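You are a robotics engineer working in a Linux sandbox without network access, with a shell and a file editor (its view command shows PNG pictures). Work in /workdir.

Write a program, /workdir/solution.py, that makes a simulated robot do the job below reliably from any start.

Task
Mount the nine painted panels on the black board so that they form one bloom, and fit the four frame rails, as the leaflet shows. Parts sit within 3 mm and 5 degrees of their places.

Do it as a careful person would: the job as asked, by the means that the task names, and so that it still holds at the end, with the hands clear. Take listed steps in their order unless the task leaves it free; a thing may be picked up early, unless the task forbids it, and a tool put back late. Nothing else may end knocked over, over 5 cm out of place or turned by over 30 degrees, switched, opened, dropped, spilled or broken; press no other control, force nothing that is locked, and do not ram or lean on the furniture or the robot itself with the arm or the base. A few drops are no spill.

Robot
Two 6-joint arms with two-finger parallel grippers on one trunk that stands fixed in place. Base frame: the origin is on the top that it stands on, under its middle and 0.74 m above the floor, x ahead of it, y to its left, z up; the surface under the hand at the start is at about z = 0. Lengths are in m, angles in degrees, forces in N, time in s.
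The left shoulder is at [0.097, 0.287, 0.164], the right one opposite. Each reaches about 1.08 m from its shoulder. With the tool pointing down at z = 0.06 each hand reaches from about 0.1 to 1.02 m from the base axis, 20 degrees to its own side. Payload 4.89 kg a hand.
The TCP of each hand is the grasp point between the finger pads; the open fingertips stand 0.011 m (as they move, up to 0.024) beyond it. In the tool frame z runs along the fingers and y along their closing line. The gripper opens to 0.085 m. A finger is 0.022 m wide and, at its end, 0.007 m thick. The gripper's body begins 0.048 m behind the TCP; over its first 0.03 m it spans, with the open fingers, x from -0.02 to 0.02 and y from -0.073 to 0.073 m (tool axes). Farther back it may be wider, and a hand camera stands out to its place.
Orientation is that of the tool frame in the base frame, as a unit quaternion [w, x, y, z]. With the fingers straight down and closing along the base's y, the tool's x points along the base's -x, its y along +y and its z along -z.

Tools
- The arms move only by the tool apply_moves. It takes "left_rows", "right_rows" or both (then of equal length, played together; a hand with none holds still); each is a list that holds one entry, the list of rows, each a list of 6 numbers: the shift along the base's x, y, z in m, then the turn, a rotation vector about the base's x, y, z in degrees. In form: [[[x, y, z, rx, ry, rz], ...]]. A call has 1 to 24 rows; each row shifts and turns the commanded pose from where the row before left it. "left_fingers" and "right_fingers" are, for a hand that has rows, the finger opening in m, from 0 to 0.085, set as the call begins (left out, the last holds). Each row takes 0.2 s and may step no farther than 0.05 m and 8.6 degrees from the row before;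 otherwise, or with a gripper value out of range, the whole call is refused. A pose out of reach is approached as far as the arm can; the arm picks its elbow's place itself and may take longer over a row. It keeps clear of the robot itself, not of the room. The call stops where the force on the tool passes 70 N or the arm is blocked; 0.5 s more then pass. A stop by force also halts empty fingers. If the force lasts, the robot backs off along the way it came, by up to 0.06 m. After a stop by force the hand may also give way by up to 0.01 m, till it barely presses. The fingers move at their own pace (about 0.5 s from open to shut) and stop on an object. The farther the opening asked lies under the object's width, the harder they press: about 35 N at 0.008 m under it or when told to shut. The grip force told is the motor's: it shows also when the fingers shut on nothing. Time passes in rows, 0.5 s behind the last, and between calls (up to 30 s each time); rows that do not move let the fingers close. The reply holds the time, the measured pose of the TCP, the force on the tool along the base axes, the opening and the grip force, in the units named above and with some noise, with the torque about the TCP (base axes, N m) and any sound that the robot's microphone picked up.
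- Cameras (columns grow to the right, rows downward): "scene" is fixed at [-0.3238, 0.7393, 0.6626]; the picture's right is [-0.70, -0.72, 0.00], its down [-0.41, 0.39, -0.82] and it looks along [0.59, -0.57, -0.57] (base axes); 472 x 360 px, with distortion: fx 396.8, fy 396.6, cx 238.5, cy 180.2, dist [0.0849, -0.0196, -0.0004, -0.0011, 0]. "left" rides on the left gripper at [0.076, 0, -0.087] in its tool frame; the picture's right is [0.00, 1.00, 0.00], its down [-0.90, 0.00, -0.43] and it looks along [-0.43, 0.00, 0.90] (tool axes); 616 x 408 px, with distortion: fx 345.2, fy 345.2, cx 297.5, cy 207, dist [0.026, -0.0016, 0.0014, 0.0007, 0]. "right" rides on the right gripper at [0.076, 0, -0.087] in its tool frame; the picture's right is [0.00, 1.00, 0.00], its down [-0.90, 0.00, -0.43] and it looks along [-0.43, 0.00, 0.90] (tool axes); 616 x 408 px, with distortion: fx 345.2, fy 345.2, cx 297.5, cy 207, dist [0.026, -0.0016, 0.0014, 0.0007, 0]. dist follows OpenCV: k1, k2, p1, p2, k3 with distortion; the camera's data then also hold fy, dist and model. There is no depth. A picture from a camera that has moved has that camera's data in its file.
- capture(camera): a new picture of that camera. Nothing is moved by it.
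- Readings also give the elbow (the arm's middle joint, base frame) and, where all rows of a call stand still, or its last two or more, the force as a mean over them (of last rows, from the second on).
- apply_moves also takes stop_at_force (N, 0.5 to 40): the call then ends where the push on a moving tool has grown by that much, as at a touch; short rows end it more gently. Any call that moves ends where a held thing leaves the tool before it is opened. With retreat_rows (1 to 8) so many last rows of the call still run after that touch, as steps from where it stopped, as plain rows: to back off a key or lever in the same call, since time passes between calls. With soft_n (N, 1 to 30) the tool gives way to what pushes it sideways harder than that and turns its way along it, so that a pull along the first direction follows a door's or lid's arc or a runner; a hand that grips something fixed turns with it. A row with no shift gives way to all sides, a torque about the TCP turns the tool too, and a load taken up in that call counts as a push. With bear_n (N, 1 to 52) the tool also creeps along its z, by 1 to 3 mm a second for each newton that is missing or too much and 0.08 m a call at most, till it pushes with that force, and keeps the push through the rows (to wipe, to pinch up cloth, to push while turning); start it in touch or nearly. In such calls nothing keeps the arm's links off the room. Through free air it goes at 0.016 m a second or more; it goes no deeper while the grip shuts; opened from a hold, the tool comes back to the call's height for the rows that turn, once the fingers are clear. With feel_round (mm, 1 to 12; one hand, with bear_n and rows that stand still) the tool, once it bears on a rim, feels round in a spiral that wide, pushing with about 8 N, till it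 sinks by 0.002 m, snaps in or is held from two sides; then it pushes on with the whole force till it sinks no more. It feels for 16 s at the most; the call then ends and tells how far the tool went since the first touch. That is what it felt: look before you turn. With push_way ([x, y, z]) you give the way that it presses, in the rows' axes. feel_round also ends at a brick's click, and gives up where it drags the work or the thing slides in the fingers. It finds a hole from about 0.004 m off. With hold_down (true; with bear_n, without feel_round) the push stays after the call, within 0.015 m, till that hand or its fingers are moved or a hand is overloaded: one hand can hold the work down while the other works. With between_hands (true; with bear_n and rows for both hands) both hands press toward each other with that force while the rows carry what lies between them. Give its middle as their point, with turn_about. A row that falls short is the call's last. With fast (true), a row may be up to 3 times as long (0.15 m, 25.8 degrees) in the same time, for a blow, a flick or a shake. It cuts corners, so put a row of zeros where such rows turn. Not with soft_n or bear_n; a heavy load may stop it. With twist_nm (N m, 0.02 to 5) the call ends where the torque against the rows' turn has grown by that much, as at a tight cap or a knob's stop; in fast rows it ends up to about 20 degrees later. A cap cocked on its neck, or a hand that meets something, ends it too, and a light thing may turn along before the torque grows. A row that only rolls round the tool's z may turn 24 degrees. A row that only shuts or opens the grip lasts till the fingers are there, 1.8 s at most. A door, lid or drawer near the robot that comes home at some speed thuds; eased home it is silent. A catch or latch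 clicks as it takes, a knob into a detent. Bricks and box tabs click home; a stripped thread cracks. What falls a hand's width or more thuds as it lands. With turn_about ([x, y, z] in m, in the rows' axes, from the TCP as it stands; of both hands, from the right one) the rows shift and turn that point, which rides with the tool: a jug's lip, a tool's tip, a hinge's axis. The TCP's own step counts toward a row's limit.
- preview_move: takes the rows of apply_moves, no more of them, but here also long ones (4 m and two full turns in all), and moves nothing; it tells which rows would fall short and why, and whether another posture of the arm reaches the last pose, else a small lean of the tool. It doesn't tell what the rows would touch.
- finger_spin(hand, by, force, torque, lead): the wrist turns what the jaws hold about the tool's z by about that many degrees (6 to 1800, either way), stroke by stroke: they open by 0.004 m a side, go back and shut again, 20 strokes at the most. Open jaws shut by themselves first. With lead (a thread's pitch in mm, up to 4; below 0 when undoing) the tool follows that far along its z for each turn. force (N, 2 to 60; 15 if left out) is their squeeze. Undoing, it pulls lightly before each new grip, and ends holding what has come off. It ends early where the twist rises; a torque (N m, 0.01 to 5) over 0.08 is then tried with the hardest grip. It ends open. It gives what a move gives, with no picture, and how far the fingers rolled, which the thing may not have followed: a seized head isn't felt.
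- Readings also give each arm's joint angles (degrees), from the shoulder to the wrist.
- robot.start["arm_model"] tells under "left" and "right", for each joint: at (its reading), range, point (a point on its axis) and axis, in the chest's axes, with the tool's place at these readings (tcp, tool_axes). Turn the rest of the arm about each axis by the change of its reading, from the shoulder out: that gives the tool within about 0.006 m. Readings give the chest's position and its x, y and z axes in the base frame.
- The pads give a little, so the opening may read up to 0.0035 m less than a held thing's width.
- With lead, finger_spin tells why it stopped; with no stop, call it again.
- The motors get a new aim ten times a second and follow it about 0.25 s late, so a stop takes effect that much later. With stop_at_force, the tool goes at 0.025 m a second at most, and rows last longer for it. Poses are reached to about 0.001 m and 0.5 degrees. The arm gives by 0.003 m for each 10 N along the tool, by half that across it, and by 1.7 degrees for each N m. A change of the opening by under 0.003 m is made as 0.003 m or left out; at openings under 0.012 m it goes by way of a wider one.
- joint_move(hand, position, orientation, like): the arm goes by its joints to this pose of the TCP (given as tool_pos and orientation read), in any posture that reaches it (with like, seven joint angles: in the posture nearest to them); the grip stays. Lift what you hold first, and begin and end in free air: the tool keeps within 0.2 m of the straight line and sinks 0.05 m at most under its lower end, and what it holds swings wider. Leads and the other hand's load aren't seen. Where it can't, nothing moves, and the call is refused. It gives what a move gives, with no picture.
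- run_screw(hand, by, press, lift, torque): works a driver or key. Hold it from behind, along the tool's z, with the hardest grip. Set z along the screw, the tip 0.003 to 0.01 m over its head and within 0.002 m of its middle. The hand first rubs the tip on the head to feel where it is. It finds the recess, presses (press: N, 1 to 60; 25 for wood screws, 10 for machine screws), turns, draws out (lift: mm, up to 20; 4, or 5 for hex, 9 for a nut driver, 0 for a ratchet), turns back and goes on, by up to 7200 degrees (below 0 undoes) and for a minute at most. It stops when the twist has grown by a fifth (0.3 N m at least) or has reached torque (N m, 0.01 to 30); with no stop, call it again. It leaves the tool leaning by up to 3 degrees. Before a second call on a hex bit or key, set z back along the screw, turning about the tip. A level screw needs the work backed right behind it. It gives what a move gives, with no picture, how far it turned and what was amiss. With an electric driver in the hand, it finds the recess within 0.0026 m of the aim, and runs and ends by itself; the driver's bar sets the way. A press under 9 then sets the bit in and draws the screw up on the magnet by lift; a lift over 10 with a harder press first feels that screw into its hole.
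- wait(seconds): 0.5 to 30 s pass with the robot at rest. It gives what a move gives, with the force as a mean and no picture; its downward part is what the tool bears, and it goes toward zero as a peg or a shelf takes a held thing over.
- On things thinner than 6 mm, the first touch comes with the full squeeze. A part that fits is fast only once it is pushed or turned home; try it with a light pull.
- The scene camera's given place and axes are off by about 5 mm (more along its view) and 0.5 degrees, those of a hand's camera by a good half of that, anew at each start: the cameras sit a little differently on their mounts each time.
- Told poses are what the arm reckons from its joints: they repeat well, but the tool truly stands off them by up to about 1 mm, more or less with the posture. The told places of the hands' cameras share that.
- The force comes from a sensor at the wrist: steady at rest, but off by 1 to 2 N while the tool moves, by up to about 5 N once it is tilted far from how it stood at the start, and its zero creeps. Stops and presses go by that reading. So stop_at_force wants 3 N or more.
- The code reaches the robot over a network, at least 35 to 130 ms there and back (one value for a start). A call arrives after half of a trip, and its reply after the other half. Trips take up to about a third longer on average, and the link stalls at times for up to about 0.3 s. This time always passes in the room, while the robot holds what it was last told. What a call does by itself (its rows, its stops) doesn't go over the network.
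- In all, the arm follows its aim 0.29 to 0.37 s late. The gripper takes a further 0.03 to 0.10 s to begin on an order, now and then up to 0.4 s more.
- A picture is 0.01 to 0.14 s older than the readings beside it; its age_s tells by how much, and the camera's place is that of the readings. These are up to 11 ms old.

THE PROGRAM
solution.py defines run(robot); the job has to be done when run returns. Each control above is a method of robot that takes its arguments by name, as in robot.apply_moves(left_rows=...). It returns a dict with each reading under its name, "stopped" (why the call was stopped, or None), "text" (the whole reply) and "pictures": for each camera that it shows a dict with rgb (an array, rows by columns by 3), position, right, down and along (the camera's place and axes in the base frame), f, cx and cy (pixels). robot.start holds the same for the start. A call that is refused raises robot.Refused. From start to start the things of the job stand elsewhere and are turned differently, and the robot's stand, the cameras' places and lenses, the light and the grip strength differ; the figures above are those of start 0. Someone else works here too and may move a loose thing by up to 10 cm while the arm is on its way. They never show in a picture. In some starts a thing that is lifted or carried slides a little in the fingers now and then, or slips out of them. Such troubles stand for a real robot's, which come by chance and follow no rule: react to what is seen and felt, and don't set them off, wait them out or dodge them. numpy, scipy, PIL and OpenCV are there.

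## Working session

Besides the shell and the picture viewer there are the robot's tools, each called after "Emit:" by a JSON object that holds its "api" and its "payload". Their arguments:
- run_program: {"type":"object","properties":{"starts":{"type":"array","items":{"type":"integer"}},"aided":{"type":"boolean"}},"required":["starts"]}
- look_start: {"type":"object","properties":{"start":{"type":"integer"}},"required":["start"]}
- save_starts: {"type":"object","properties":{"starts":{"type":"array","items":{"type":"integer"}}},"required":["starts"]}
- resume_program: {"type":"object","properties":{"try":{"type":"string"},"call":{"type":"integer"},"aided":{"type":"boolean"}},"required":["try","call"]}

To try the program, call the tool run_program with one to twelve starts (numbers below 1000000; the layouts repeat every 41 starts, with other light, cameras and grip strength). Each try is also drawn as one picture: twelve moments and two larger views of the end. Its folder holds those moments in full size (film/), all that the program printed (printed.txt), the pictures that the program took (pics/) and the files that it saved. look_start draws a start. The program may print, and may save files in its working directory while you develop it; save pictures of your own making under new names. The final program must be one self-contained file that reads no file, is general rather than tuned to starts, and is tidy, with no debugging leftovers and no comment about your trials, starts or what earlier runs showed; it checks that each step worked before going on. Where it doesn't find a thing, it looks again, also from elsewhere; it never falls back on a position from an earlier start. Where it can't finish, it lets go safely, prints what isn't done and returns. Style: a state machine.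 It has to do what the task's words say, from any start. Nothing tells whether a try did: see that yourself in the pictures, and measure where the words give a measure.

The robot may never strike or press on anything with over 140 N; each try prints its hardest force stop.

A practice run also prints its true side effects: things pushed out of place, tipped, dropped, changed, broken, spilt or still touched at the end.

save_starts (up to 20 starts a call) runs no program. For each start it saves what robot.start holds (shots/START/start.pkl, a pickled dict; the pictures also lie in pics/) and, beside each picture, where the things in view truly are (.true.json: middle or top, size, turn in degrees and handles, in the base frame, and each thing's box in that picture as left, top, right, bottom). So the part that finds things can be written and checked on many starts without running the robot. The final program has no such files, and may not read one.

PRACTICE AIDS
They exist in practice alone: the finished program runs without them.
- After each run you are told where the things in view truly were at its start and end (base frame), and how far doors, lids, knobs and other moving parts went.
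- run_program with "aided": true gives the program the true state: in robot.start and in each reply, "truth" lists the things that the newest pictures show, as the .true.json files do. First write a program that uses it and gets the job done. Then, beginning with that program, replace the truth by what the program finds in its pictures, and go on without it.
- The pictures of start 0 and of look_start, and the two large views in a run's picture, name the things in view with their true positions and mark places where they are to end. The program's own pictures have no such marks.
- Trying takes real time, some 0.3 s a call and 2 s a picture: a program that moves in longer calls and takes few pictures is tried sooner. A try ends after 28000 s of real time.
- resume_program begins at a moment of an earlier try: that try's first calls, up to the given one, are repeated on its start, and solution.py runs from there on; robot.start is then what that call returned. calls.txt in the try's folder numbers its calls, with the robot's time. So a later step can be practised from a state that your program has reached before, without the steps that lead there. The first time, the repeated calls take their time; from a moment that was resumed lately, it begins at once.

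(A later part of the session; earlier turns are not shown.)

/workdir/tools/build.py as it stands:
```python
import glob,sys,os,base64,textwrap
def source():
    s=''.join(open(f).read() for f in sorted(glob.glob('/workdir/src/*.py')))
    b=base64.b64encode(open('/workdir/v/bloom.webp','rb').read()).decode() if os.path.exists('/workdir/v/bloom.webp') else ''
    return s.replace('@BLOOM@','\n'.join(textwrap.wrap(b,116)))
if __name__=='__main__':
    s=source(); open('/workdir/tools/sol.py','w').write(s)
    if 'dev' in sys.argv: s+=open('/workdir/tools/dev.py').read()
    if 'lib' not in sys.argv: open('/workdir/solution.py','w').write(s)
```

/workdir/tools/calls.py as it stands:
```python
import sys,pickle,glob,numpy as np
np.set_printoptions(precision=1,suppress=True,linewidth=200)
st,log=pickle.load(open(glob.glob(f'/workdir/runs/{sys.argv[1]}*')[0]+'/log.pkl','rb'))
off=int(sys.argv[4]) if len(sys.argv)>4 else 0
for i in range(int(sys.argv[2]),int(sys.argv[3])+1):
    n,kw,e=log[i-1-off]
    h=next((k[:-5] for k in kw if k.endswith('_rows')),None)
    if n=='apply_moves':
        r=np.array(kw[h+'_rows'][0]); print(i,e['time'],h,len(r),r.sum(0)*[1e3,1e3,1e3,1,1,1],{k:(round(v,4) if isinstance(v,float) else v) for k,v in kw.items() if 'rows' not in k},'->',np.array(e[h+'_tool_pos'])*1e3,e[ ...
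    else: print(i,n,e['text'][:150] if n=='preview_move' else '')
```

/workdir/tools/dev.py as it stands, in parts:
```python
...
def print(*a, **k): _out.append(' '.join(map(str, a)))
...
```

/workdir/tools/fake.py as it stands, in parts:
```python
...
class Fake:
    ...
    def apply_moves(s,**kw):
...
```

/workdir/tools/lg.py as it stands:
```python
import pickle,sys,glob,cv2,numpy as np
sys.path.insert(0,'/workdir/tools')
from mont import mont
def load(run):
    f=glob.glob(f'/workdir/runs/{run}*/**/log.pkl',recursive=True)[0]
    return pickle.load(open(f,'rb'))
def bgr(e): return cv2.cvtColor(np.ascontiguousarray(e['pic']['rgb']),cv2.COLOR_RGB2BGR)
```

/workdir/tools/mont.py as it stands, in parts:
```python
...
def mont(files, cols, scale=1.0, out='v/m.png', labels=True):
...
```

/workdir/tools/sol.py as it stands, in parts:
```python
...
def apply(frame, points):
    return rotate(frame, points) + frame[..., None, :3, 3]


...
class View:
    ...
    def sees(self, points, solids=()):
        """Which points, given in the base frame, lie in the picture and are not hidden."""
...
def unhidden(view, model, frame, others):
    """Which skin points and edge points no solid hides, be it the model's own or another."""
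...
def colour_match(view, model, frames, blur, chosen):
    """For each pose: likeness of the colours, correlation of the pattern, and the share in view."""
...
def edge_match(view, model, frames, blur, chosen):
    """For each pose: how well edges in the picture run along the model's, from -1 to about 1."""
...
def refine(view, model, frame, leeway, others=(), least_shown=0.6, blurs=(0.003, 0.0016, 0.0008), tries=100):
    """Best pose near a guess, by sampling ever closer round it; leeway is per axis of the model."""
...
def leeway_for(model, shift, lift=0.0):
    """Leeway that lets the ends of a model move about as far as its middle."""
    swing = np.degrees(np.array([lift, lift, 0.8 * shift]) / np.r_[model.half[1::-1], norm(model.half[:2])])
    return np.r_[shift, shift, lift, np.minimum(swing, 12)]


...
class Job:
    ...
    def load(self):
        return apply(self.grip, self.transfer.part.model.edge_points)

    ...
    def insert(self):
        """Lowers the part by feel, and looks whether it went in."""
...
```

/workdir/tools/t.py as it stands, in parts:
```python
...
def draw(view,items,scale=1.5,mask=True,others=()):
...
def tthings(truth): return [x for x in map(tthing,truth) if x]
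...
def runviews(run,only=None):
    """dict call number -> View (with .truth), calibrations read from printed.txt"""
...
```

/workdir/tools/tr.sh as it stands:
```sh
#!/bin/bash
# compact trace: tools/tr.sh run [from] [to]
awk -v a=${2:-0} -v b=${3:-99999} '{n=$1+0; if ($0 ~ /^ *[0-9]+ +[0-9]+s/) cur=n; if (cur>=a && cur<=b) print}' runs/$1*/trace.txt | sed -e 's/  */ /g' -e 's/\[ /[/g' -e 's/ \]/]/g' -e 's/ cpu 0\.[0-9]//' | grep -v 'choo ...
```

```bash
cd /workdir; ls runs; tools/tr.sh 012_start5 290 | head -80; echo; tools/tr.sh 012_start3 290 | head -90
```

```text
002_start1
005_start4
006_start4
007_start4
008_start4
009_start4
010_start3
011_start15
011_start5
012_start15
012_start3
012_start4
012_start5
 295 462s verify>choose err [0.7 1. -0.] 0.1 tilt 0.0/0 | off [-0.224 -0.454 -0.827] [-0.3 -0.3 -0.] max 0.5 -0.2
 297 462s plan>approach left short rail at [0.339 -0.249 0.011] w 0.018 tilt 0 cost 1.1 open 0.040 out 0.000 rel 0.0055 SEAT
 297 481s approach>grasp err [0.1 0.2 -0.2] -0.0 tilt 0.0/0 
 305 487s grasp>lift w 0.0182 F [0.3 0.4 0.2]
 310 494s align>insert slid [-0.09 0.08 0.038] [-0. 0.3 -0.2] rel 0.0055 F [0.7 0.2 -0.1] 
 313 497s insert>release slid [0.004 -0.247 0.957] [0.1 0.3 0.1] rel 0.0055 F [0.1 0. 0.3] | off [-0.061 0.232 3.771] [0.2 -0.7 -0.4] max 1.0 5.1
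 319 503s verify>choose err [0.4 -0.1 -0.] -0.0 tilt 0.0/0 | off [0.062 0.014 -0.315] [-0.3 -0.2 -0.2] max 0.4 0.1
 321 503s plan>approach right long rail at [0.332 -0.197 0.011] w 0.018 tilt 0 cost 1.0 open 0.040 out 0.000 rel 0.0055 SEAT
 321 519s approach>grasp err [-0.1 0.1 -0.1] 0.1 tilt 0.0/0 
 328 525s grasp>lift w 0.0182 F [1.2 -0.1 -0.2]
 333 534s align>insert slid [-0.371 0.435 -0.37] [-0. -1.2 0.] rel 0.0055 F [0.1 -1. -0.9] 
 336 536s insert>release slid [0.07 0.078 0.384] [-0. 0.4 -0.1] rel 0.0055 F [-1.9 -0.4 -0.6] | off [-0.033 -0.2 5.649] [-0.3 0.3 0.1] max 0.4 6.3
 342 542s verify>choose err [-0. 0.2 -0.] 0.1 tilt 0.0/0 | off [-0.229 0.011 -0.958] [0.5 0.1 0.1] max 0.6 0.1
 344 542s plan>approach left long rail at [0.282 -0.292 0.011] w 0.018 tilt 0 cost 1.0 open 0.040 out 0.000 rel 0.0055 SEAT
 344 564s approach>grasp err [0.2 0.1 -0.1] 0.2 tilt 0.0/0 
 353 569s grasp>lift w 0.0182 F [0.3 0.6 1.]
 358 579s align>insert slid [0.358 -0.177 1.726] [-0. 0.6 -0.1] rel 0.0055 F [-0.3 -0.4 6.1] 
 361 583s insert>align slid [-0.697 -0.348 0.737] [0.1 3.6 0.3] rel 0.0055 F [0. 0.1 -0.7] | off [0.008 -0.809 12.93] [3.3 0.2 -0.4] max 1.9 19.5
 365 586s align>insert slid [0.022 -0.116 -0.357] [-0.1 0.5 0.1] rel 0.0055 F [-0.1 0.3 0.3] 
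 368 590s insert>align slid [0.335 0.184 -0.014] [0. -0.2 -0.2] rel 0.0055 F [-0.1 0.5 -0.9] | off [0.051 -0.176 10.932] [-0.2 0.1 0.1] max 0.4 11.4
 372 593s align>insert slid [0.242 0.133 1.123] [-0. 0.7 -0.] rel 0.0055 F [-0.3 0.7 6.1] 
 375 597s insert>align slid [0.508 0.096 2.097] [-0. 2.4 0.] rel 0.0055 F [0.1 0.6 -0.7] | off [0.827 0.027 15.388] [2. 0.1 0.1] max 1.2 19.4
 379 600s align>insert slid [-0.395 -0.004 0.405] [0.1 0.6 -0.] rel 0.0055 F [0.5 1. 0.2] 
insert: long rail won't go in
 385 609s recover>choose 
 389 609s choose>seek near long rail try 2
 389 613s cpu 2.3 seek>plan missing 
 392 613s plan>approach right long rail at [0.234 0.028 0.025] w 0.018 tilt 0 cost 2.2 open 0.040 out 0.000 rel 0.0 SEAT
 392 632s approach>grasp err [-0.2 -0.6 -0.5] -0.2 tilt 4.0/3 
 400 638s grasp>lift w 0.0185 F [0.8 -0.3 -0.2]
 405 644s align>insert slid [-0.053 0.258 0.074] [-0.1 -0.4 -0.2] rel 0.0 F [0.7 -0.8 -0.7] 
 408 647s insert>release slid [-0.4 0.085 -0.755] [0.1 -0.8 -0.1] rel 0.0 F [0.7 -0.8 2.5] | off [0.329 0.715 0.625] [1.1 -0.3 0.] max 1.1 2.9
 414 653s verify>choose err [-0. -0.3 -0.] 0.1 tilt 0.0/0 | off [0.092 0.453 -1.121] [0.3 1.2 0.1] max 0.6 -0.3
 416 653s choose>finish near long rail try 2
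 416 660s finish>None 
All panels and rails are seated.

 293 491s grasp>lift w 0.0180 F [0.8 -0.4 0.7]
 298 497s align>insert slid [-0.271 0.08 1.226] [-0.1 0.5 0.2] rel 0.0055 F [-0.2 -0.4 0.6] 
 301 500s insert>release slid [0.004 0.037 -0.435] [0. -0.6 -0.] rel 0.0055 F [0.2 -0.2 0.7] | off [0.128 -0.29 6.544] [-0.2 -0.5 -0.2] max 0.8 7.6
 307 506s cpu 1.0 verify>choose err [0.3 0.7 -0.] -0.0 tilt 0.0/0 | off [0.194 -0.512 -0.968] [-0.5 -0.4 -0.1] max 0.9 -0.1
 309 506s plan>approach right long rail at [0.366 -0.133 0.011] w 0.018 tilt 0 cost 1.0 open 0.040 out 0.000 rel 0.0055 SEAT
 309 511s cpu 1.4 approach>grasp err [0.6 1. -0.1] -0.1 tilt 0.0/0 
 314 517s grasp>lift w 0.0180 F [0.7 0. 1.]
 319 526s align>insert slid [0.011 0.549 0.084] [0.1 -0.7 -0.3] rel 0.0055 F [0.4 -0.8 3.8] 
 322 530s insert>align slid [0.121 0.239 -0.11] [-0.1 -3.2 -0.3] rel 0.0055 F [0.4 0. 0.2] | off [-0.513 -0.115 15.186] [3. -0. 0.2] max 1.3 21.2
 326 533s align>insert slid [-0.036 0.085 -1.038] [0. -0.9 -0.] rel 0.0055 F [0.6 0.6 0.5] 
 329 536s insert>align slid [0.034 -0.042 -1.498] [-0. -0.5 -0.] rel 0.0055 F [0.6 -0.3 0.1] | off [0.423 -0.315 10.162] [0.9 0.1 -0.] max 0.7 12.0
 333 539s align>insert slid [0.024 0.045 1.02] [0. 0.1 0.] rel 0.0055 F [0.1 -0.5 4.1] 
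 336 543s insert>align slid [0.14 0.025 -0.791] [-0. -2.6 -0.2] rel 0.0055 F [0.1 0.8 -0.7] | off [-0.839 0.68 14.241] [2.2 -0. 0.3] max 1.7 18.7
 340 546s align>insert slid [0.091 0.007 -2.067] [-0. -1. 0.] rel 0.0055 F [-0.2 0.3 0.1] 
 343 549s insert>release slid [0.034 -0.037 -0.439] [-0. -0.4 0.1] rel 0.0055 F [0.8 1. 0.8] | off [-0.295 -1.21 5.898] [0.5 -0.1 0.] max 1.4 6.9
 349 554s verify>choose err [0.3 0.7 -0.] -0.0 tilt 0.0/0 | off [-0.376 -0.263 -1.103] [0.9 1. 0.] max 0.6 0.9
 351 554s choose>seek near long rail try 1
 351 564s cpu 2.9 seek>plan missing 
 357 564s cpu 2.5 plan>approach left long rail at [0.419 -0.29 0.011] w 0.018 tilt 0 cost 1.0 open 0.040 out 0.025 rel 0.0055 SEAT
 357 584s approach>grasp err [-1.1 -0.3 -0.] 0.3 tilt 0.0/0 
 365 589s grasp>lift w 0.0180 F [0.2 0.5 0.6]
 372 601s align>insert slid [-0.14 0.289 0.361] [0. -2.1 0.] rel 0.0055 F [0.2 0.2 -0.4] 
 375 605s insert>align slid [0.094 0.047 -0.69] [0.1 1.2 -0.1] rel 0.0055 F [0. 0.4 -1.2] | off [0.215 0.145 6.711] [1.7 0.2 0.2] max 0.8 10.1
 379 608s align>insert slid [0.017 -0.064 0.554] [0. -1.4 0.1] rel 0.0055 F [0.1 0.2 -0.9] 
 382 612s insert>align slid [-0.028 -0.014 -0.177] [0. 1.7 -0.] rel 0.0055 F [0.5 0.3 -1.3] | off [0.729 -0.016 6.088] [2. -0. 0.2] max 1.2 10.1
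 386 615s align>insert slid [0.011 0.015 0.327] [-0. -1.6 0.] rel 0.0055 F [0.4 0.6 -0.5] 
 389 619s insert>align slid [0.015 0.002 -0.15] [0. 1.6 -0.] rel 0.0055 F [0.3 0.3 -1.7] | off [0.584 0.319 6.112] [2. 0.2 0.2] max 1.2 10.2
 393 622s align>insert slid [-0.013 0.016 -0.212] [-0. -1.8 -0.] rel 0.0055 F [-0.1 0.6 0.] 
insert: long rail won't go in
 399 630s recover>choose 
 403 630s choose>seek near long rail try 2
 403 634s cpu 2.7 seek>plan missing 
 406 634s plan>approach left long rail at [0.232 0.08 0.03] w 0.018 tilt 0 cost 1.8 open 0.040 out 0.000 rel 0.0 SEAT
 406 645s approach>grasp err [-1.2 0.1 -1.] -0.4 tilt 3.4/0 
 412 651s grasp>lift w 0.0184 F [0.6 1.3 0.1]
 417 656s align>insert slid [-0.157 -0.205 -0.042] [0. 0.7 -0.1] rel 0.003 F [0.3 0.4 -1.] 
 420 661s insert>align slid [-0.139 -0.315 -0.898] [0. -1.7 0.2] rel 0.003 F [0.1 0.1 -1.1] | off [0.873 0.268 4.7] [2.3 -0.2 -0.5] max 2.0 9.4
 424 664s align>insert slid [0.014 0.077 -0.086] [0. 0.1 -0.1] rel 0.003 F [0.2 0.1 -0.6] 
 427 668s insert>align slid [-0.057 -0.091 -0.268] [-0. -2.2 -0.1] rel 0.003 F [0.2 0.3 -1.3] | off [0.229 -0.401 9.621] [1.8 -0. 0.1] max 0.8 13.2
 431 671s align>insert slid [0.003 0.112 -0.548] [-0. 1.6 0.] rel 0.003 F [0.6 0.2 -0.6] 
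 434 673s insert>release slid [-0.053 -0.123 0.544] [-0. -0.8 -0.] rel 0.003 F [1. 0. -0.4] | off [-0.197 0.705 2.336] [0.7 -0.2 -0.] max 0.9 3.8
 440 679s verify>choose err [-0.7 -0.1 -0.] -0.1 tilt 0.0/0 | off [0.063 0.445 -0.071] [-0. 1.2 -0.] max 0.6 0.1
 442 679s choose>finish near long rail try 2
 442 684s finish>None 
All panels and rails are seated.
```

```bash
cd /workdir && grep -n "panel 3\|lift\|STOP" runs/012_start15/trace.txt | head -20 | cut -c1-220
```

```text
9:  68   151s cpu 0.0 grasp>lift w 0.0428 F [-0.2  0.4  1.6]
13:  85   171s cpu 0.0 choose>plan panel 3 try 1
14:  85   171s cpu 2.7 plan>approach left panel 3 at [0.169 0.392 0.009] w 0.043 tilt 50 cost 6.0 open 0.065 out 0.000 rel 0.003 SEAT
16:  91   189s cpu 0.0 grasp>lift w 0.0432 F [-2.2  0.5  0.2]
17:lift: the left arm did not get through: out of reach
20:  99   196s cpu 0.0 choose>seek panel 3 try 2
22: 102   200s cpu 0.1 plan>approach left panel 3 at [0.207 0.361 0.008] w 0.048 tilt 30 cost 3.6 open 0.070 out 0.000 rel 0.0 SEAT
24: 107   213s cpu 0.0 grasp>lift w 0.0480 F [-0.7  1.1  0.4]
32:insert: panel 3 won't go in
34: 144   255s cpu 0.0 choose>seek panel 3 try 3
36: 147   260s cpu 0.1 plan>approach left panel 3 at [0.409 0.025 0.026] w 0.048 tilt 0 cost 0.0 open 0.070 out 0.000 rel 0.0 SEAT
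38: 152   271s cpu 0.0 grasp>lift w 0.0480 F [-0.8 -0.5  1.2]
45: 173   298s cpu 0.0 grasp>lift w 0.0380 F [-0.4 -0.2  0.6]
52: 194   328s cpu 0.0 grasp>lift w 0.0328 F [-1.2 -0.1  0.3]
59: 217   361s cpu 0.0 grasp>lift w 0.0480 F [-0.4 -0.7  1.3]
66: 241   406s cpu 0.0 grasp>lift w 0.0580 F [-0.3  0.  -0.3]
73: 265   448s cpu 0.0 grasp>lift w 0.0380 F [-0.5  0.   0.8]
80: 288   486s cpu 0.0 grasp>lift w 0.0333 F [-0.4 -0.2  1.1]
87: 310   519s cpu 0.0 grasp>lift w 0.0580 F [-0.6  0.   0.7]
94: 331   547s cpu 0.0 grasp>lift w 0.0180 F [-0.8 -0.4  0.7]
```

```bash
cd /workdir && python3 tools/calls.py 012_start15 86 99 | cut -c1-260; python3 - <<'E'
import pickle,numpy as np
np.set_printoptions(precision=1,suppress=True,linewidth=200)
st,log=pickle.load(open('runs/012_start15/log.pkl','rb'))
for i in (90,91,92,93,94):
    e=log[i-1][2]; print(i,e.get('left_joint angles'),e.get('left_elbow'))
print(log[91][2]['text'][:900])
E
```

```text
86 177.4 right 13 [ -10.  -229.8  131.7  -12.3  -22.4   -2.8] {} -> [ 348.5 -445.2  380. ] [0.002, 0.281, 0.96, 0.002] F [0.3, 0.5, 0.0] T [-0.05, 0.02, 0.0] w 0.0853 0.0  []
87 preview_move every row is in reach
88 preview_move every row is in reach
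89 182.0 left 19 [-196.6  250.3   -8.9  -38.    48.1  -76. ] {'left_fingers': 0.065} -> [192.  393.6 101. ] [-0.425, -0.021, 0.905, -0.012] F [-2.4, 0.3, 0.3] T [-0.03, -0.3, 0.05] w 0.0653 0.1  []
90 wait 
91 capture 
92 185.3 left 5 [  0.2   0.6 -48.8   0.1  -0.3   1. ] {'left_fingers': 0.065} -> [192.  395.1  51.7] [-0.421, -0.029, 0.907, -0.012] F [-2.4, 0.0, 0.3] T [0.0, -0.33, 0.02] w 0.0653 0.2  []
93 186.9 left 5 [  0.2  -0.9 -25.5  -0.2   0.2   0.1] {'stop_at_force': 7} -> [192.3 394.1  26.7] [-0.422, -0.029, 0.906, -0.013] F [-2.0, 0.3, 0.5] T [-0.02, -0.3, 0.05] w 0.0653 0.1  []
94 188.6 left 4 [0. 0. 0. 0. 0. 0.] {'left_fingers': 0.032} -> [192.3 394.1  26.7] [-0.422, -0.029, 0.906, -0.013] F [-2.2, 0.5, 0.2] T [-0.04, -0.28, 0.08] w 0.0432 24.0  []
95 190.0 left 4 [ 0.  0. 44.  0.  0.  0.] {} -> [191.3 389.6  69.3] [-0.42, -0.034, 0.907, -0.026] F [-1.9, -13.2, -5.4] T [-0.51, -0.49, 0.53] w 0.0435 23.7  []
96 191.1 left 15 [  0.   0. -44.   0.   0.   0.] {'stop_at_force': 5} -> [192.4 387.3  69.2] [-0.418, -0.036, 0.907, -0.032] F [1.2, -8.4, -1.3] T [-0.35, -0.4, 0.39] w 0.0435 23.9 stopped in row 2 (left hand): the force on the tool changed by as much as was a
97 193.6 left 4 [0. 0. 0. 0. 0. 0.] {'left_fingers': 0.0475} -> [192.6 385.4  69.7] [-0.417, -0.039, 0.907, -0.039] F [-2.2, 0.3, -0.2] T [-0.04, -0.26, 0.06] w 0.0475 0.0  []
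98 195.3 left 4 [0. 0. 0. 0. 0. 0.] {'left_fingers': 0.0515} -> [192.6 385.4  69.7] [-0.417, -0.039, 0.907, -0.039] F [-2.2, 0.5, -0.3] T [-0.05, -0.25, 0.08] w 0.0515 0.1  []
99 196.5 left 3 [ 0.   0.  25.3  0.   0.   0. ] {} -> [191.7 389.6  94. ] [-0.419, -0.034, 0.907, -0.025] F [-2.4, -0.1, 0.2] T [0.01, -0.31, 0.0] w 0.0515 0.0  []
90 [-21.8, -10.6, 0.0, 140.4, 81.1, 104.5, -12.6] [-0.0099, 0.385, 0.5821]
91 None None
92 [-22.6, -3.4, 0.0, 144.6, 93.0, 104.4, -12.4] [0.0401, 0.4039, 0.588]
93 [-22.4, 1.8, 0.0, 146.1, 99.4, 104.3, -12.2] [0.0751, 0.419, 0.589]
94 [-22.4, 1.8, 0.0, 146.1, 99.4, 104.3, -12.2] [0.075, 0.4179, 0.5889]
time: 185.3
left_tool_pos: [0.192, 0.3951, 0.0517]
left_orientation: [-0.421, -0.029, 0.907, -0.012]
left_contact_force: [-2.4, 0.0, 0.3]
left_mean force: [-2.19, 0.16, -0.39]
left_ft_torque: [0.0, -0.33, 0.02]
left_width: 0.0653
left_grasp_force: 0.2
left_joint angles: [-22.6, -3.4, 0.0, 144.6, 93.0, 104.4, -12.4]
left_elbow: [0.0401, 0.4039, 0.588]
right_tool_pos: [0.3486, -0.4452, 0.38]
right_orientation: [0.002, 0.281, 0.96, 0.001]
right_contact_force: [0.1, 0.7, -0.5]
right_mean force: [0.08, 0.41, -0.15]
right_ft_torque: [-0.08, 0.0, 0.0]
right_width: 0.0853
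right_grasp_force: 0.0
right_joint angles: [-32.7, -31.9, 0.0, 107.6, 75.9, 89.8, -0.2]
right_elbow: [-0.1249, -0.293, 0.5248]
left joints allow a turn about the tool's z of: [80.0, -10.0]
chest position: [-0.0001, -0.0001, 0.1639]
chest axes: [[1.0, 0.0, 0.0], [0.0, 1.0, 0.0], [0.0, 0.0, 1.0]]
```

```bash
cd /workdir && sed -n 93,97p runs/012_start15/calls.txt | cut -c1-150; cat > solution.py <<'E'
import numpy as np
def run(robot):
    def mv(d, **k):
        r = robot.apply_moves(left_rows=[[list(d)+[0,0,0],[0]*6,[0]*6]], **k)
        print(np.round(np.array(r['left_tool_pos'])*1e3,1), r['left_contact_force'], r['left_ft_torque'], r['left_width'], (r['stopped'] or '')[:40])
    for i in range(9): mv((0,0,0.006))
    robot.capture(camera='left'); robot.capture(camera='scene')
    for i in range(4): mv((0.005,0,0))
E
```

```text
93 186.9 s apply_moves
94 188.6 s apply_moves
95 190.0 s apply_moves
96 191.1 s apply_moves
97 193.6 s apply_moves
```

Emit:
{"api": "resume_program", "payload": {"try": "012_start15", "call": 94, "aided": true}}

```text
start 15: the program ran to its end; ended at 205 s after 15 calls; force stops 0; side effects: pic panel3 is still touched; picture: runs/013_start15/film.png
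truly, at the start (base frame, m): painted panel middle [0.458, 0.286, 0.009], turned 118.0 degrees; painted panel middle [0.182, 0.307, 0.009], turned -102.0 degrees; painted panel middle [0.17, 0.393, 0.009], turned 3.0 degrees; painted panel middle [0.37, 0.396, 0.009], turned 123.0 degrees; painted panel middle [0.337, 0.267, 0.009], turned 24.0 degrees; painted panel middle [0.516, 0.387, 0.009], turned 12.0 degrees; painted panel middle [0.54, 0.325, 0.009], turned 7.0 degrees; painted panel middle [0.26, 0.534, 0.009], turned -160.0 degrees; short frame rail middle [0.186, -0.098, 0.011], turned 2.0 degrees; short frame rail middle [0.379, -0.149, 0.011], turned 6.0 degrees; long frame rail middle [0.31, -0.235, 0.011], turned 3.0 degrees; framing leaflet middle [0.669, 0.005, 0.133], turned -94.0 degrees; back board middle [0.332, 0.08, 0.016], turned -90.0 degrees; poured clock face middle [0.337, -0.38, 0.034], turned -70.0 degrees
truly, at the end (base frame, m): painted panel middle [0.388, 0.144, 0.018], turned -90.0 degrees; painted panel middle [0.182, 0.307, 0.009], turned -102.0 degrees; painted panel middle [0.195, 0.392, 0.052], turned 8.0 degrees; painted panel middle [0.37, 0.396, 0.009], turned 123.0 degrees; painted panel middle [0.094, 0.154, 0.009], turned -146.0 degrees; painted panel middle [0.516, 0.387, 0.009], turned 12.0 degrees; painted panel middle [0.54, 0.325, 0.009], turned 7.0 degrees; painted panel middle [0.26, 0.534, 0.009], turned -160.0 degrees; short frame rail middle [0.186, -0.098, 0.011], turned 2.0 degrees; short frame rail middle [0.379, -0.149, 0.011], turned 6.0 degrees; long frame rail middle [0.31, -0.235, 0.011], turned 3.0 degrees; back board middle [0.332, 0.079, 0.016], turned -90.0 degrees; poured clock face middle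 [0.337, -0.38, 0.034], turned -70.0 degrees; drying puck middle [0.337, -0.38, 0.015], turned -90.0 degrees; clock case middle [0.357, -0.6, 0.021], turned -90.0 degrees; clock leaflet middle [0.646, -0.6, 0.133], turned -90.0 degrees
[192.2 394.1  32.5] [-2.2, 0.2, -0.1] [-0.03, -0.28, 0.03] 0.0432 
[192.3 394.   38.5] [-2.5, -0.2, -0.4] [0.01, -0.27, -0.01] 0.0432 
[192.2 394.   43.8] [-1.8, 0.9, -4.7] [-0.11, -0.37, 0.03] 0.0432 
[192.3 393.2  48.9] [-0.2, 0.0, -7.2] [-0.2, -0.56, 0.07] 0.0432 
[191.4 392.8  56. ] [-3.1, -5.1, -2.8] [-0.13, -0.29, 0.2] 0.0432 
[191.6 390.3  61.3] [-1.0, -14.3, -6.4] [-0.46, -0.52, 0.54] 0.0435 
[191.6 391.2  67.3] [-1.1, -10.2, -5.0] [-0.41, -0.47, 0.38] 0.0435 
[191.9 391.3  73.3] [-1.3, -8.8, -4.9] [-0.44, -0.42, 0.37] 0.044 
[192.  391.2  79.7] [-0.8, -7.8, -4.0] [-0.46, -0.5, 0.35] 0.044 
[195.5 392.5  79.4] [-4.8, -5.1, -1.1] [-0.27, -0.31, 0.31] 0.044 
[202.2 394.   80.2] [-2.6, -0.1, 0.1] [0.0, -0.34, 0.01] 0.044 
[207.3 393.4  80.1] [-2.3, 0.6, 0.1] [-0.06, -0.31, 0.07] 0.044 
[211.9 394.2  80.1] [-2.8, 0.4, -0.2] [-0.03, -0.31, 0.06] 0.044
```

```bash
cd /workdir && ls runs/013_start15/pics | tail; python3 - <<'E'
import cv2,glob,numpy as np
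fs=sorted(glob.glob('runs/013_start15/pics/*.png'))
l=[f for f in fs if 'left' in f][-1]; s=[f for f in fs if 'scene' in f][-1]
a=cv2.resize(cv2.imread(l),None,fx=1.3,fy=1.3); b=cv2.imread(s); b=cv2.resize(b,(int(b.shape[1]*a.shape[0]/b.shape[0]),a.shape[0]))
cv2.imwrite('v/a.png',np.hstack([a,b]))
E
```

```text
128_left.json
128_left.png
129_scene.json
129_scene.png
```

View /workdir/v/a.png

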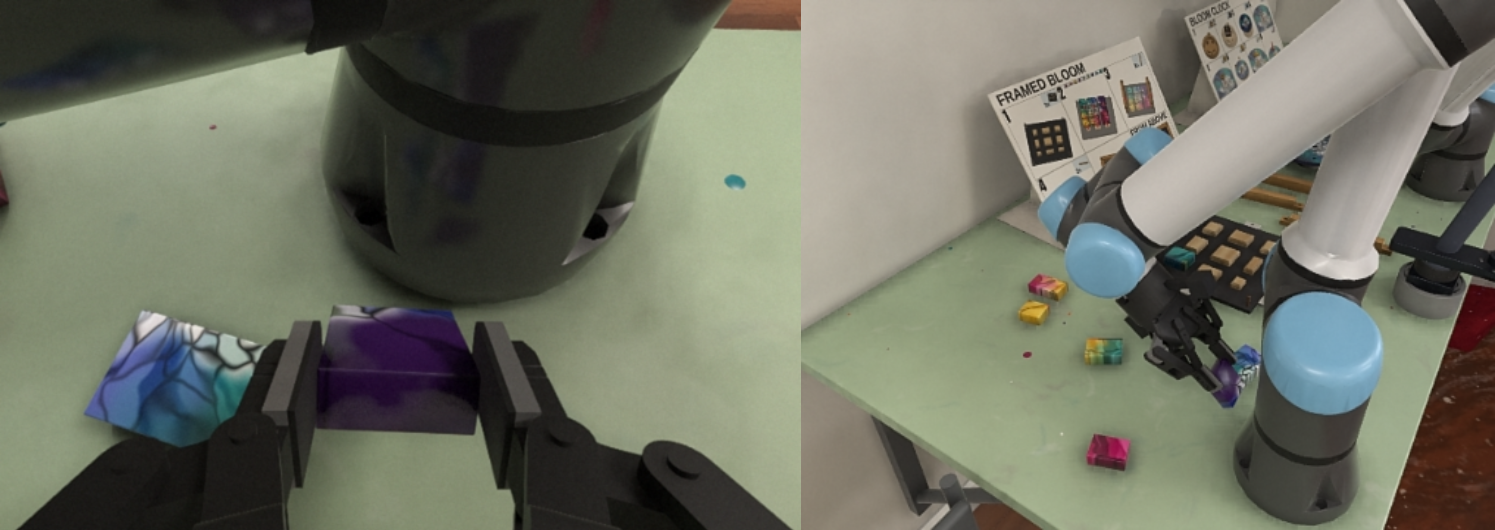

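```bash
cd /workdir && cat > solution.py <<'E'
import numpy as np
def run(robot):
    pos=[np.array([0.1923,0.3941,0.0267])]
    def mv(d, n=1, show=True, **k):
        r = robot.apply_moves(left_rows=[[list(np.array(d)/n)+[0,0,0]]*n+([[0]*6]*2 if not k else [])], **k)
        pos[0]=np.array(r['left_tool_pos'])
        if show: print(np.round(pos[0]*1e3,1), r['left_contact_force'], r['left_ft_torque'], r['left_width'], (r['stopped'] or '')[:14])
    mv((0,0,0.004)); mv((0.035,0,0),4)
    for y,z in ((0.394,0.05),(0.394,0.065),(0.394,0.09),(0.42,0.055),(0.37,0.055),(0.45,0.055)):
        mv(np.array([0.228,y,z])-pos[0],3,False)
        mv((-0.045,0,0),15,stop_at_force=3)
        mv((0.228-pos[0][0],0,0),2,False)
E
```

```text
(no output)
```

Emit:
{"api": "resume_program", "payload": {"try": "012_start15", "call": 94, "aided": true}}

```text
start 15: the program ran to its end; ended at 227 s after 20 calls; force stops 0; side effects: pic panel3 is still touched; picture: runs/014_start15/film.png
truly, at the start (base frame, m): painted panel middle [0.458, 0.286, 0.009], turned 118.0 degrees; painted panel middle [0.182, 0.307, 0.009], turned -102.0 degrees; painted panel middle [0.17, 0.393, 0.009], turned 3.0 degrees; painted panel middle [0.37, 0.396, 0.009], turned 123.0 degrees; painted panel middle [0.337, 0.267, 0.009], turned 24.0 degrees; painted panel middle [0.516, 0.387, 0.009], turned 12.0 degrees; painted panel middle [0.54, 0.325, 0.009], turned 7.0 degrees; painted panel middle [0.26, 0.534, 0.009], turned -160.0 degrees; short frame rail middle [0.186, -0.098, 0.011], turned 2.0 degrees; short frame rail middle [0.379, -0.149, 0.011], turned 6.0 degrees; long frame rail middle [0.31, -0.235, 0.011], turned 3.0 degrees; framing leaflet middle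 [0.669, 0.005, 0.133], turned -94.0 degrees; back board middle [0.332, 0.08, 0.016], turned -90.0 degrees; poured clock face middle [0.337, -0.38, 0.034], turned -70.0 degrees
truly, at the end (base frame, m): painted panel middle [0.388, 0.144, 0.018], turned -90.0 degrees; painted panel middle [0.182, 0.307, 0.009], turned -102.0 degrees; painted panel middle [0.205, 0.448, 0.037], turned 4.0 degrees; painted panel middle [0.337, 0.267, 0.009], turned 24.0 degrees; painted panel middle [0.516, 0.387, 0.009], turned 12.0 degrees; painted panel middle [0.26, 0.534, 0.009], turned -160.0 degrees; short frame rail middle [0.186, -0.098, 0.011], turned 2.0 degrees; short frame rail middle [0.379, -0.149, 0.011], turned 6.0 degrees; long frame rail middle [0.31, -0.235, 0.011], turned 3.0 degrees; poured clock face middle [0.337, -0.38, 0.034], turned -70.0 degrees; drying puck middle [0.337, -0.38, 0.015], turned -90.0 degrees; back board middle [0.332, 0.079, 0.016], turned -90.0 degrees; clock case middle [0.357, -0.6, 0.021], turned -90.0 degrees; clock leaflet middle [0.646, -0.6, 0.133], turned -90.0 degrees
[192.2 394.1  30.5] [-2.2, -0.1, -0.2] [0.01, -0.27, -0.01] 0.0432 
[227.1 393.5  30.7] [-3.0, 0.2, -0.2] [-0.04, -0.34, 0.04] 0.0432 
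[204.2 393.4  50. ] [-3.8, -2.4, 0.0] [-0.1, -0.31, 0.25] 0.0432 stopped in row
[203.2 392.2  64.6] [-3.7, -4.6, 0.9] [-0.1, -0.22, 0.32] 0.0432 stopped in row
[202.  391.3  90.1] [-4.1, -7.2, 1.2] [-0.17, -0.22, 0.44] 0.0432 stopped in row
[207.4 420.8  54.7] [-1.0, 0.1, -0.1] [0.0, -0.26, 0.0] 0.0428 stopped in row
[185.1 370.   55.2] [-1.3, 0.3, 0.0] [0.0, -0.25, 0.02] 0.0428 stopped in row
[205.4 450.2  54.5] [-1.5, 0.7, -0.3] [-0.04, -0.26, 0.05] 0.0428 stopped in row
```

```bash
cd /workdir
cat tools/t.py; grep -n "missing" runs/012_start*/trace.txt | cut -c1-200 | head -30
```

```text
import sys; sys.path.insert(0,'/workdir/tools')
import build; open('/workdir/tools/sol.py','w').write(build.source())
from sol import *
from lg import load,bgr,mont
import pickle,json,glob,time
np.set_printoptions(precision=3,suppress=True,linewidth=170)
def start(k): return pickle.load(open(f'/workdir/shots/{k}/start.pkl','rb'))
def draw(view,items,scale=1.5,mask=True,others=()):
    im=cv2.cvtColor((view.rgb*view.balance).clip(0,255).astype(np.uint8),cv2.COLOR_RGB2BGR)
    im=cv2.resize(im,None,fx=scale,fy=scale,interpolation=cv2.INTER_CUBIC)
    if mask:
        c,_=cv2.findContours(cv2.resize(view.clear,None,fx=scale,fy=scale).round().astype(np.uint8),cv2.RETR_LIST,cv2.CHAIN_APPROX_SIMPLE); cv2.drawContours(im,c,-1,(0,255,255),1)
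    for it in items:
        m,f=it[:2]; ch=unhidden(view,m,f,others)[1]; ch=ch[edge_weights(m,eyes_in(view,f[None]))[0,ch]>0]
        for u in view.project(m.edge_points[ch],f):
            if np.abs(u).max()<5000: cv2.circle(im,tuple(np.round(((u+.5)*scale-.5)*16).astype(int)),14,(255,0,255),-1,cv2.LINE_AA,4)
        if len(it)>2:
            u=view.project(np.zeros((1,3)),f)[0]*scale
            if np.abs(u).max()<5000: cv2.putText(im,it[2],tuple(u.astype(int)),0,.45,(0,0,0),3); cv2.putText(im,it[2],tuple(u.astype(int)),0,.45,(255,255,255),1)
    return im
SIZES={(round(w*1000),round(d*1000)):(r,c) for r,(x,d) in enumerate(ROWS) for c,(y,w) in enumerate(COLUMNS)}
def tpanel(t): return SIZES[round(t['size'][0]*1000),round(t['size'][1]*1000)],flat_pose(*t['centre'],t['yaw']+90)
PAN,SHORT,LONG=kit_models(); BOARD,CLOCK,LEAF=board_model(),clock_model(),leaflet_model()
def tthing(t):
    n=t['name']; c=t['centre']
    if n=='painted panel': rc,f=tpanel(t); return PAN[rc],f
    if n=='short frame rail': return SHORT,flat_pose(*c,t['yaw'])
    if n=='long frame rail': return LONG,flat_pose(*c,t['yaw'])
    if n=='back board': return BOARD,flat_pose(c[0],c[1],0,t['yaw']+90)
    if n=='poured clock face': return CLOCK,flat_pose(c[0],c[1],0,0)
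    if n=='framing leaflet': return LEAF,flat_pose(c[0],c[1],0,t['yaw']+90)
def tthings(truth): return [x for x in map(tthing,truth) if x]
def views(run,k,cal=None):
    L=load(run); arms={h:Arm(h,start(k)) for h in('left','right')}; V=[]
    if cal: arms['left'].correction,arms['left'].board=pickle.load(open(cal,'rb'))
    for e in L:
        a=arms[e['cam']]; a.opening=e.get('opening',.085); v=View(e['pic'],a); tc=v.table_colour()
        if tc is not None: v.balance=np.float32(TABLE_RGB/tc)
        V.append(v)
    return L,V
def unpack(e):
    e=dict(e)
    if 'pictures' in e: e['pictures']={c:{k:(cv2.imdecode(v,1) if k=='rgb' else v) for k,v in p.items()} for c,p in e['pictures'].items()}
    return e
def runviews(run,only=None):
    """dict call number -> View (with .truth), calibrations read from printed.txt"""
    d=glob.glob(f'/workdir/runs/{run}*')[0]; st,log=pickle.load(open(d+'/log.pkl','rb')); arms={h:Arm(h,st) for h in('left','right')}
    for l in open(d+('/trace.txt' if run>'012' else '/printed.txt')):
        m=re.match(r'\s+(left|right) (\[.*)',l)
        if m and 'none' not in l:
            x=np.array(re.findall(r'-?\d+\.\d*',m[2]),float).reshape(4,3); arms[m[1]].mount=(CAMERA_MOUNT if run>'012' else arms[m[1]].mount)@pose(x[0]/1000,x[1]); arms[m[1]].board=pose(x[2]/1000,x[3])
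    V={}
    for i,(name,kw,e) in enumerate(log,1):
        if 'left_tool_pos' in e:
            for a in arms.values(): a.read(e)
        if name=='capture' and (only is None or i in only):
            a=arms[kw['camera']]; o=arms['left' if a.name=='right' else 'right']
            v=View(unpack(e)['pictures'][a.name],a,np.concatenate([a.links()[:4],o.links(),POST]),0.8*np.r_[LINK_RADII[:4],LINK_RADII,POST_RADII]); tc=v.table_colour()
            if tc is not None: a.balance=TABLE_RGB/tc
            v.balance=np.float32(a.balance); v.truth=e.get('truth'); v.cam=camera_pose(e['pictures'][a.name]); v.tc=tc; v.n=i; V[i]=v
    return V
def sheet(V,items=lambda v:[],cols=3,scale=.85,out='v/a.png'):
    ims=[]
    for v in V:
        im=draw(v,items(v),scale); cv2.putText(im,f'{v.n} {v.arm.name}',(6,16),0,.55,(0,0,255),2); ims.append(im)
    mont(ims,cols,1,out)
def plan_view(TT,label='',S=650,y0=None):
    b=[f for m,f in TT if m.name=='board'][0]; y0=b[1,3]+.55
    im=np.full((int(.85*S),int(1.15*S),3),235,np.uint8); px=lambda P:np.c_[(y0-P[:,1])*S,(.78-P[:,0])*S].round().astype(np.int32)
    for y in(.42,-.42): cv2.circle(im,tuple(px(np.array([[.06,y]]))[0]),int(.075*S),(90,90,90),-1)
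    cv2.circle(im,tuple(px(np.zeros((1,2)))[0]),int(.045*S),(90,90,90),-1)
    for m,f in TT:
        for s in m.solids: cv2.polylines(im,[cv2.convexHull(px(s.at(f).corners))],True,(0,0,0),1)
        cv2.putText(im,m.name[-1] if m.patterned else m.name[0],tuple(px(f[None,:2,3])[0]+[-4,4]),0,.45,(0,0,255),1)
    cv2.putText(im,label,(5,20),0,.7,(255,0,0),2); return im
runs/012_start15/trace.txt:1:   2    15s cpu 6.7 find_board>calibrate missing clock face,panel 4,panel 9,short rail,long rail
runs/012_start15/trace.txt:2:   8   102s cpu24.2 calibrate>survey missing clock face,panel 4,panel 9,long rail
runs/012_start15/trace.txt:5:  48   139s cpu 5.1 survey>choose missing clock face
runs/012_start15/trace.txt:21:  99   200s cpu 1.2 seek>plan missing clock face
runs/012_start15/trace.txt:35: 144   260s cpu 1.3 seek>plan missing clock face
runs/012_start15/trace.txt:126: 430   678s cpu 2.7 seek>plan missing clock face
runs/012_start15/trace.txt:130: 433   710s cpu 2.9 seek>plan missing clock face
runs/012_start3/trace.txt:1:   2    15s cpu 6.8 find_board>calibrate missing clock face,panel 5,panel 9,short rail,long rail
runs/012_start3/trace.txt:2:   8    98s cpu25.5 calibrate>survey missing clock face,panel 5,panel 9,short rail,long rail
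runs/012_start3/trace.txt:5:  47   149s cpu13.2 survey>choose missing panel 9,long rail
runs/012_start3/trace.txt:97: 351   564s cpu 2.9 seek>plan missing 
runs/012_start3/trace.txt:111: 403   634s cpu 2.7 seek>plan missing 
runs/012_start4/trace.txt:1:   2     7s cpu 4.3 find_board>calibrate missing clock face,panel 6,short rail,long rail,long rail
runs/012_start4/trace.txt:2:   5    95s cpu21.5 calibrate>survey missing clock face,panel 6,short rail,long rail,long rail
runs/012_start4/trace.txt:5:  45   139s cpu11.5 survey>choose missing 
runs/012_start4/trace.txt:80: 281   459s cpu 2.8 seek>plan missing 
runs/012_start5/trace.txt:1:   2    16s cpu 6.5 find_board>calibrate missing clock face,panel 8,short rail,long rail,long rail
runs/012_start5/trace.txt:2:   8    97s cpu20.5 calibrate>survey missing clock face,panel 8,short rail,long rail,long rail
runs/012_start5/trace.txt:5:  47   132s cpu 4.8 survey>choose missing clock face,panel 8
runs/012_start5/trace.txt:112: 389   613s cpu 2.3 seek>plan missing 
```

```bash
cd /workdir && cat > /tmp/c.py <<'E'
import sys; sys.path.insert(0,'/workdir/tools')
from t import *
ims=[]
for run in ('012_start15','012_start5'):
    V=runviews(run,range(1,75)); n=0
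    for i,v in V.items():
        T=[f for m,f in tthings(v.truth or []) if m is CLOCK]
        if not T: continue
        f=T[0]; sh=v.sees(apply(f,CLOCK.skin_points)).mean()
        fr,sc=refine(v,CLOCK,f,leeway_for(CLOCK,0.005),())
        ch=unhidden(v,CLOCK,fr,()); cm=colour_match(v,CLOCK,fr[None],0.0008,ch[0]); em=edge_match(v,CLOCK,fr[None],0.0008,ch[1])
        print(run,i,v.arm.name,f'shown {sh:.2f} score {sc:.2f} like {cm[0][0]:.2f} edge {em[0]:.2f}',(fr-f)[:3,3]*1000)
        if sh>0.5 and n<2: n+=1; ims.append(draw(v,[(CLOCK,fr)],1.0))
mont(ims,2,1,'v/a.png')
E
python3 /tmp/c.py
```

```text
012_start15 16 right shown 0.00 score 0.00 like 0.00 edge 0.00 [ 0.015 -0.016  0.   ]
012_start15 22 right shown 0.00 score 0.00 like 0.00 edge 0.00 [ 0.015 -0.016  0.   ]
012_start15 28 right shown 0.00 score 0.00 like 0.00 edge 0.00 [ 0.015 -0.016  0.   ]
012_start15 33 left shown 0.00 score 0.00 like 0.00 edge 0.00 [ 0.015 -0.016  0.   ]
012_start15 36 left shown 0.00 score 0.00 like 0.00 edge 0.00 [ 0.015 -0.016  0.   ]
012_start15 39 left shown 0.00 score 0.00 like 0.00 edge 0.00 [ 0.015 -0.016  0.   ]
012_start15 42 left shown 0.00 score 0.00 like 0.00 edge 0.00 [ 0.015 -0.016  0.   ]
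012_start15 45 left shown 0.00 score 0.00 like 0.00 edge 0.00 [ 0.015 -0.016  0.   ]
012_start15 48 left shown 0.00 score 0.00 like 0.00 edge 0.00 [ 0.015 -0.016  0.   ]
012_start15 51 right shown 0.57 score 0.77 like 0.69 edge 0.92 [0.026 0.627 0.   ]
012_start15 54 left shown 0.00 score 0.00 like 0.00 edge 0.00 [ 0.015 -0.016  0.   ]
012_start15 57 left shown 0.00 score 0.00 like 0.00 edge 0.00 [ 0.015 -0.016  0.   ]
012_start15 60 left shown 0.00 score 0.00 like 0.00 edge 0.00 [ 0.015 -0.016  0.   ]
012_start15 63 left shown 0.00 score 0.00 like 0.00 edge 0.00 [ 0.015 -0.016  0.   ]
012_start15 68 left shown 0.00 score 0.00 like 0.00 edge 0.00 [ 0.015 -0.016  0.   ]
012_start5 15 right shown 0.00 score 0.00 like 0.00 edge 0.00 [ 0.015 -0.016  0.   ]
012_start5 21 right shown 0.00 score 0.00 like 0.00 edge 0.00 [ 0.015 -0.016  0.   ]
012_start5 27 right shown 0.00 score 0.00 like 0.00 edge 0.00 [ 0.015 -0.016  0.   ]
012_start5 32 left shown 0.00 score 0.00 like 0.00 edge 0.00 [ 0.015 -0.016  0.   ]
012_start5 35 left shown 0.00 score 0.00 like 0.00 edge 0.00 [ 0.015 -0.016  0.   ]
012_start5 38 left shown 0.00 score 0.00 like 0.00 edge 0.00 [ 0.015 -0.016  0.   ]
012_start5 41 left shown 0.00 score 0.00 like 0.00 edge 0.00 [ 0.015 -0.016  0.   ]
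012_start5 44 left shown 0.00 score 0.00 like 0.00 edge 0.00 [ 0.015 -0.016  0.   ]
012_start5 47 left shown 0.00 score 0.00 like 0.00 edge 0.00 [ 0.015 -0.016  0.   ]
012_start5 50 right shown 0.66 score 0.80 like 0.71 edge 0.95 [ 0.771  1.29  -0.   ]
012_start5 53 left shown 0.00 score 0.00 like 0.00 edge 0.00 [ 0.015 -0.016  0.   ]
012_start5 56 left shown 0.00 score 0.00 like 0.00 edge 0.00 [ 0.015 -0.016  0.   ]
012_start5 59 left shown 0.00 score 0.00 like 0.00 edge 0.00 [ 0.015 -0.016  0.   ]
012_start5 62 left shown 0.00 score 0.00 like 0.00 edge 0.00 [ 0.015 -0.016  0.   ]
012_start5 67 left shown 0.00 score 0.00 like 0.00 edge 0.00 [ 0.015 -0.016  0.   ]
012_start5 74 left shown 0.00 score 0.00 like 0.00 edge 0.00 [ 0.015 -0.016  0.   ]
```

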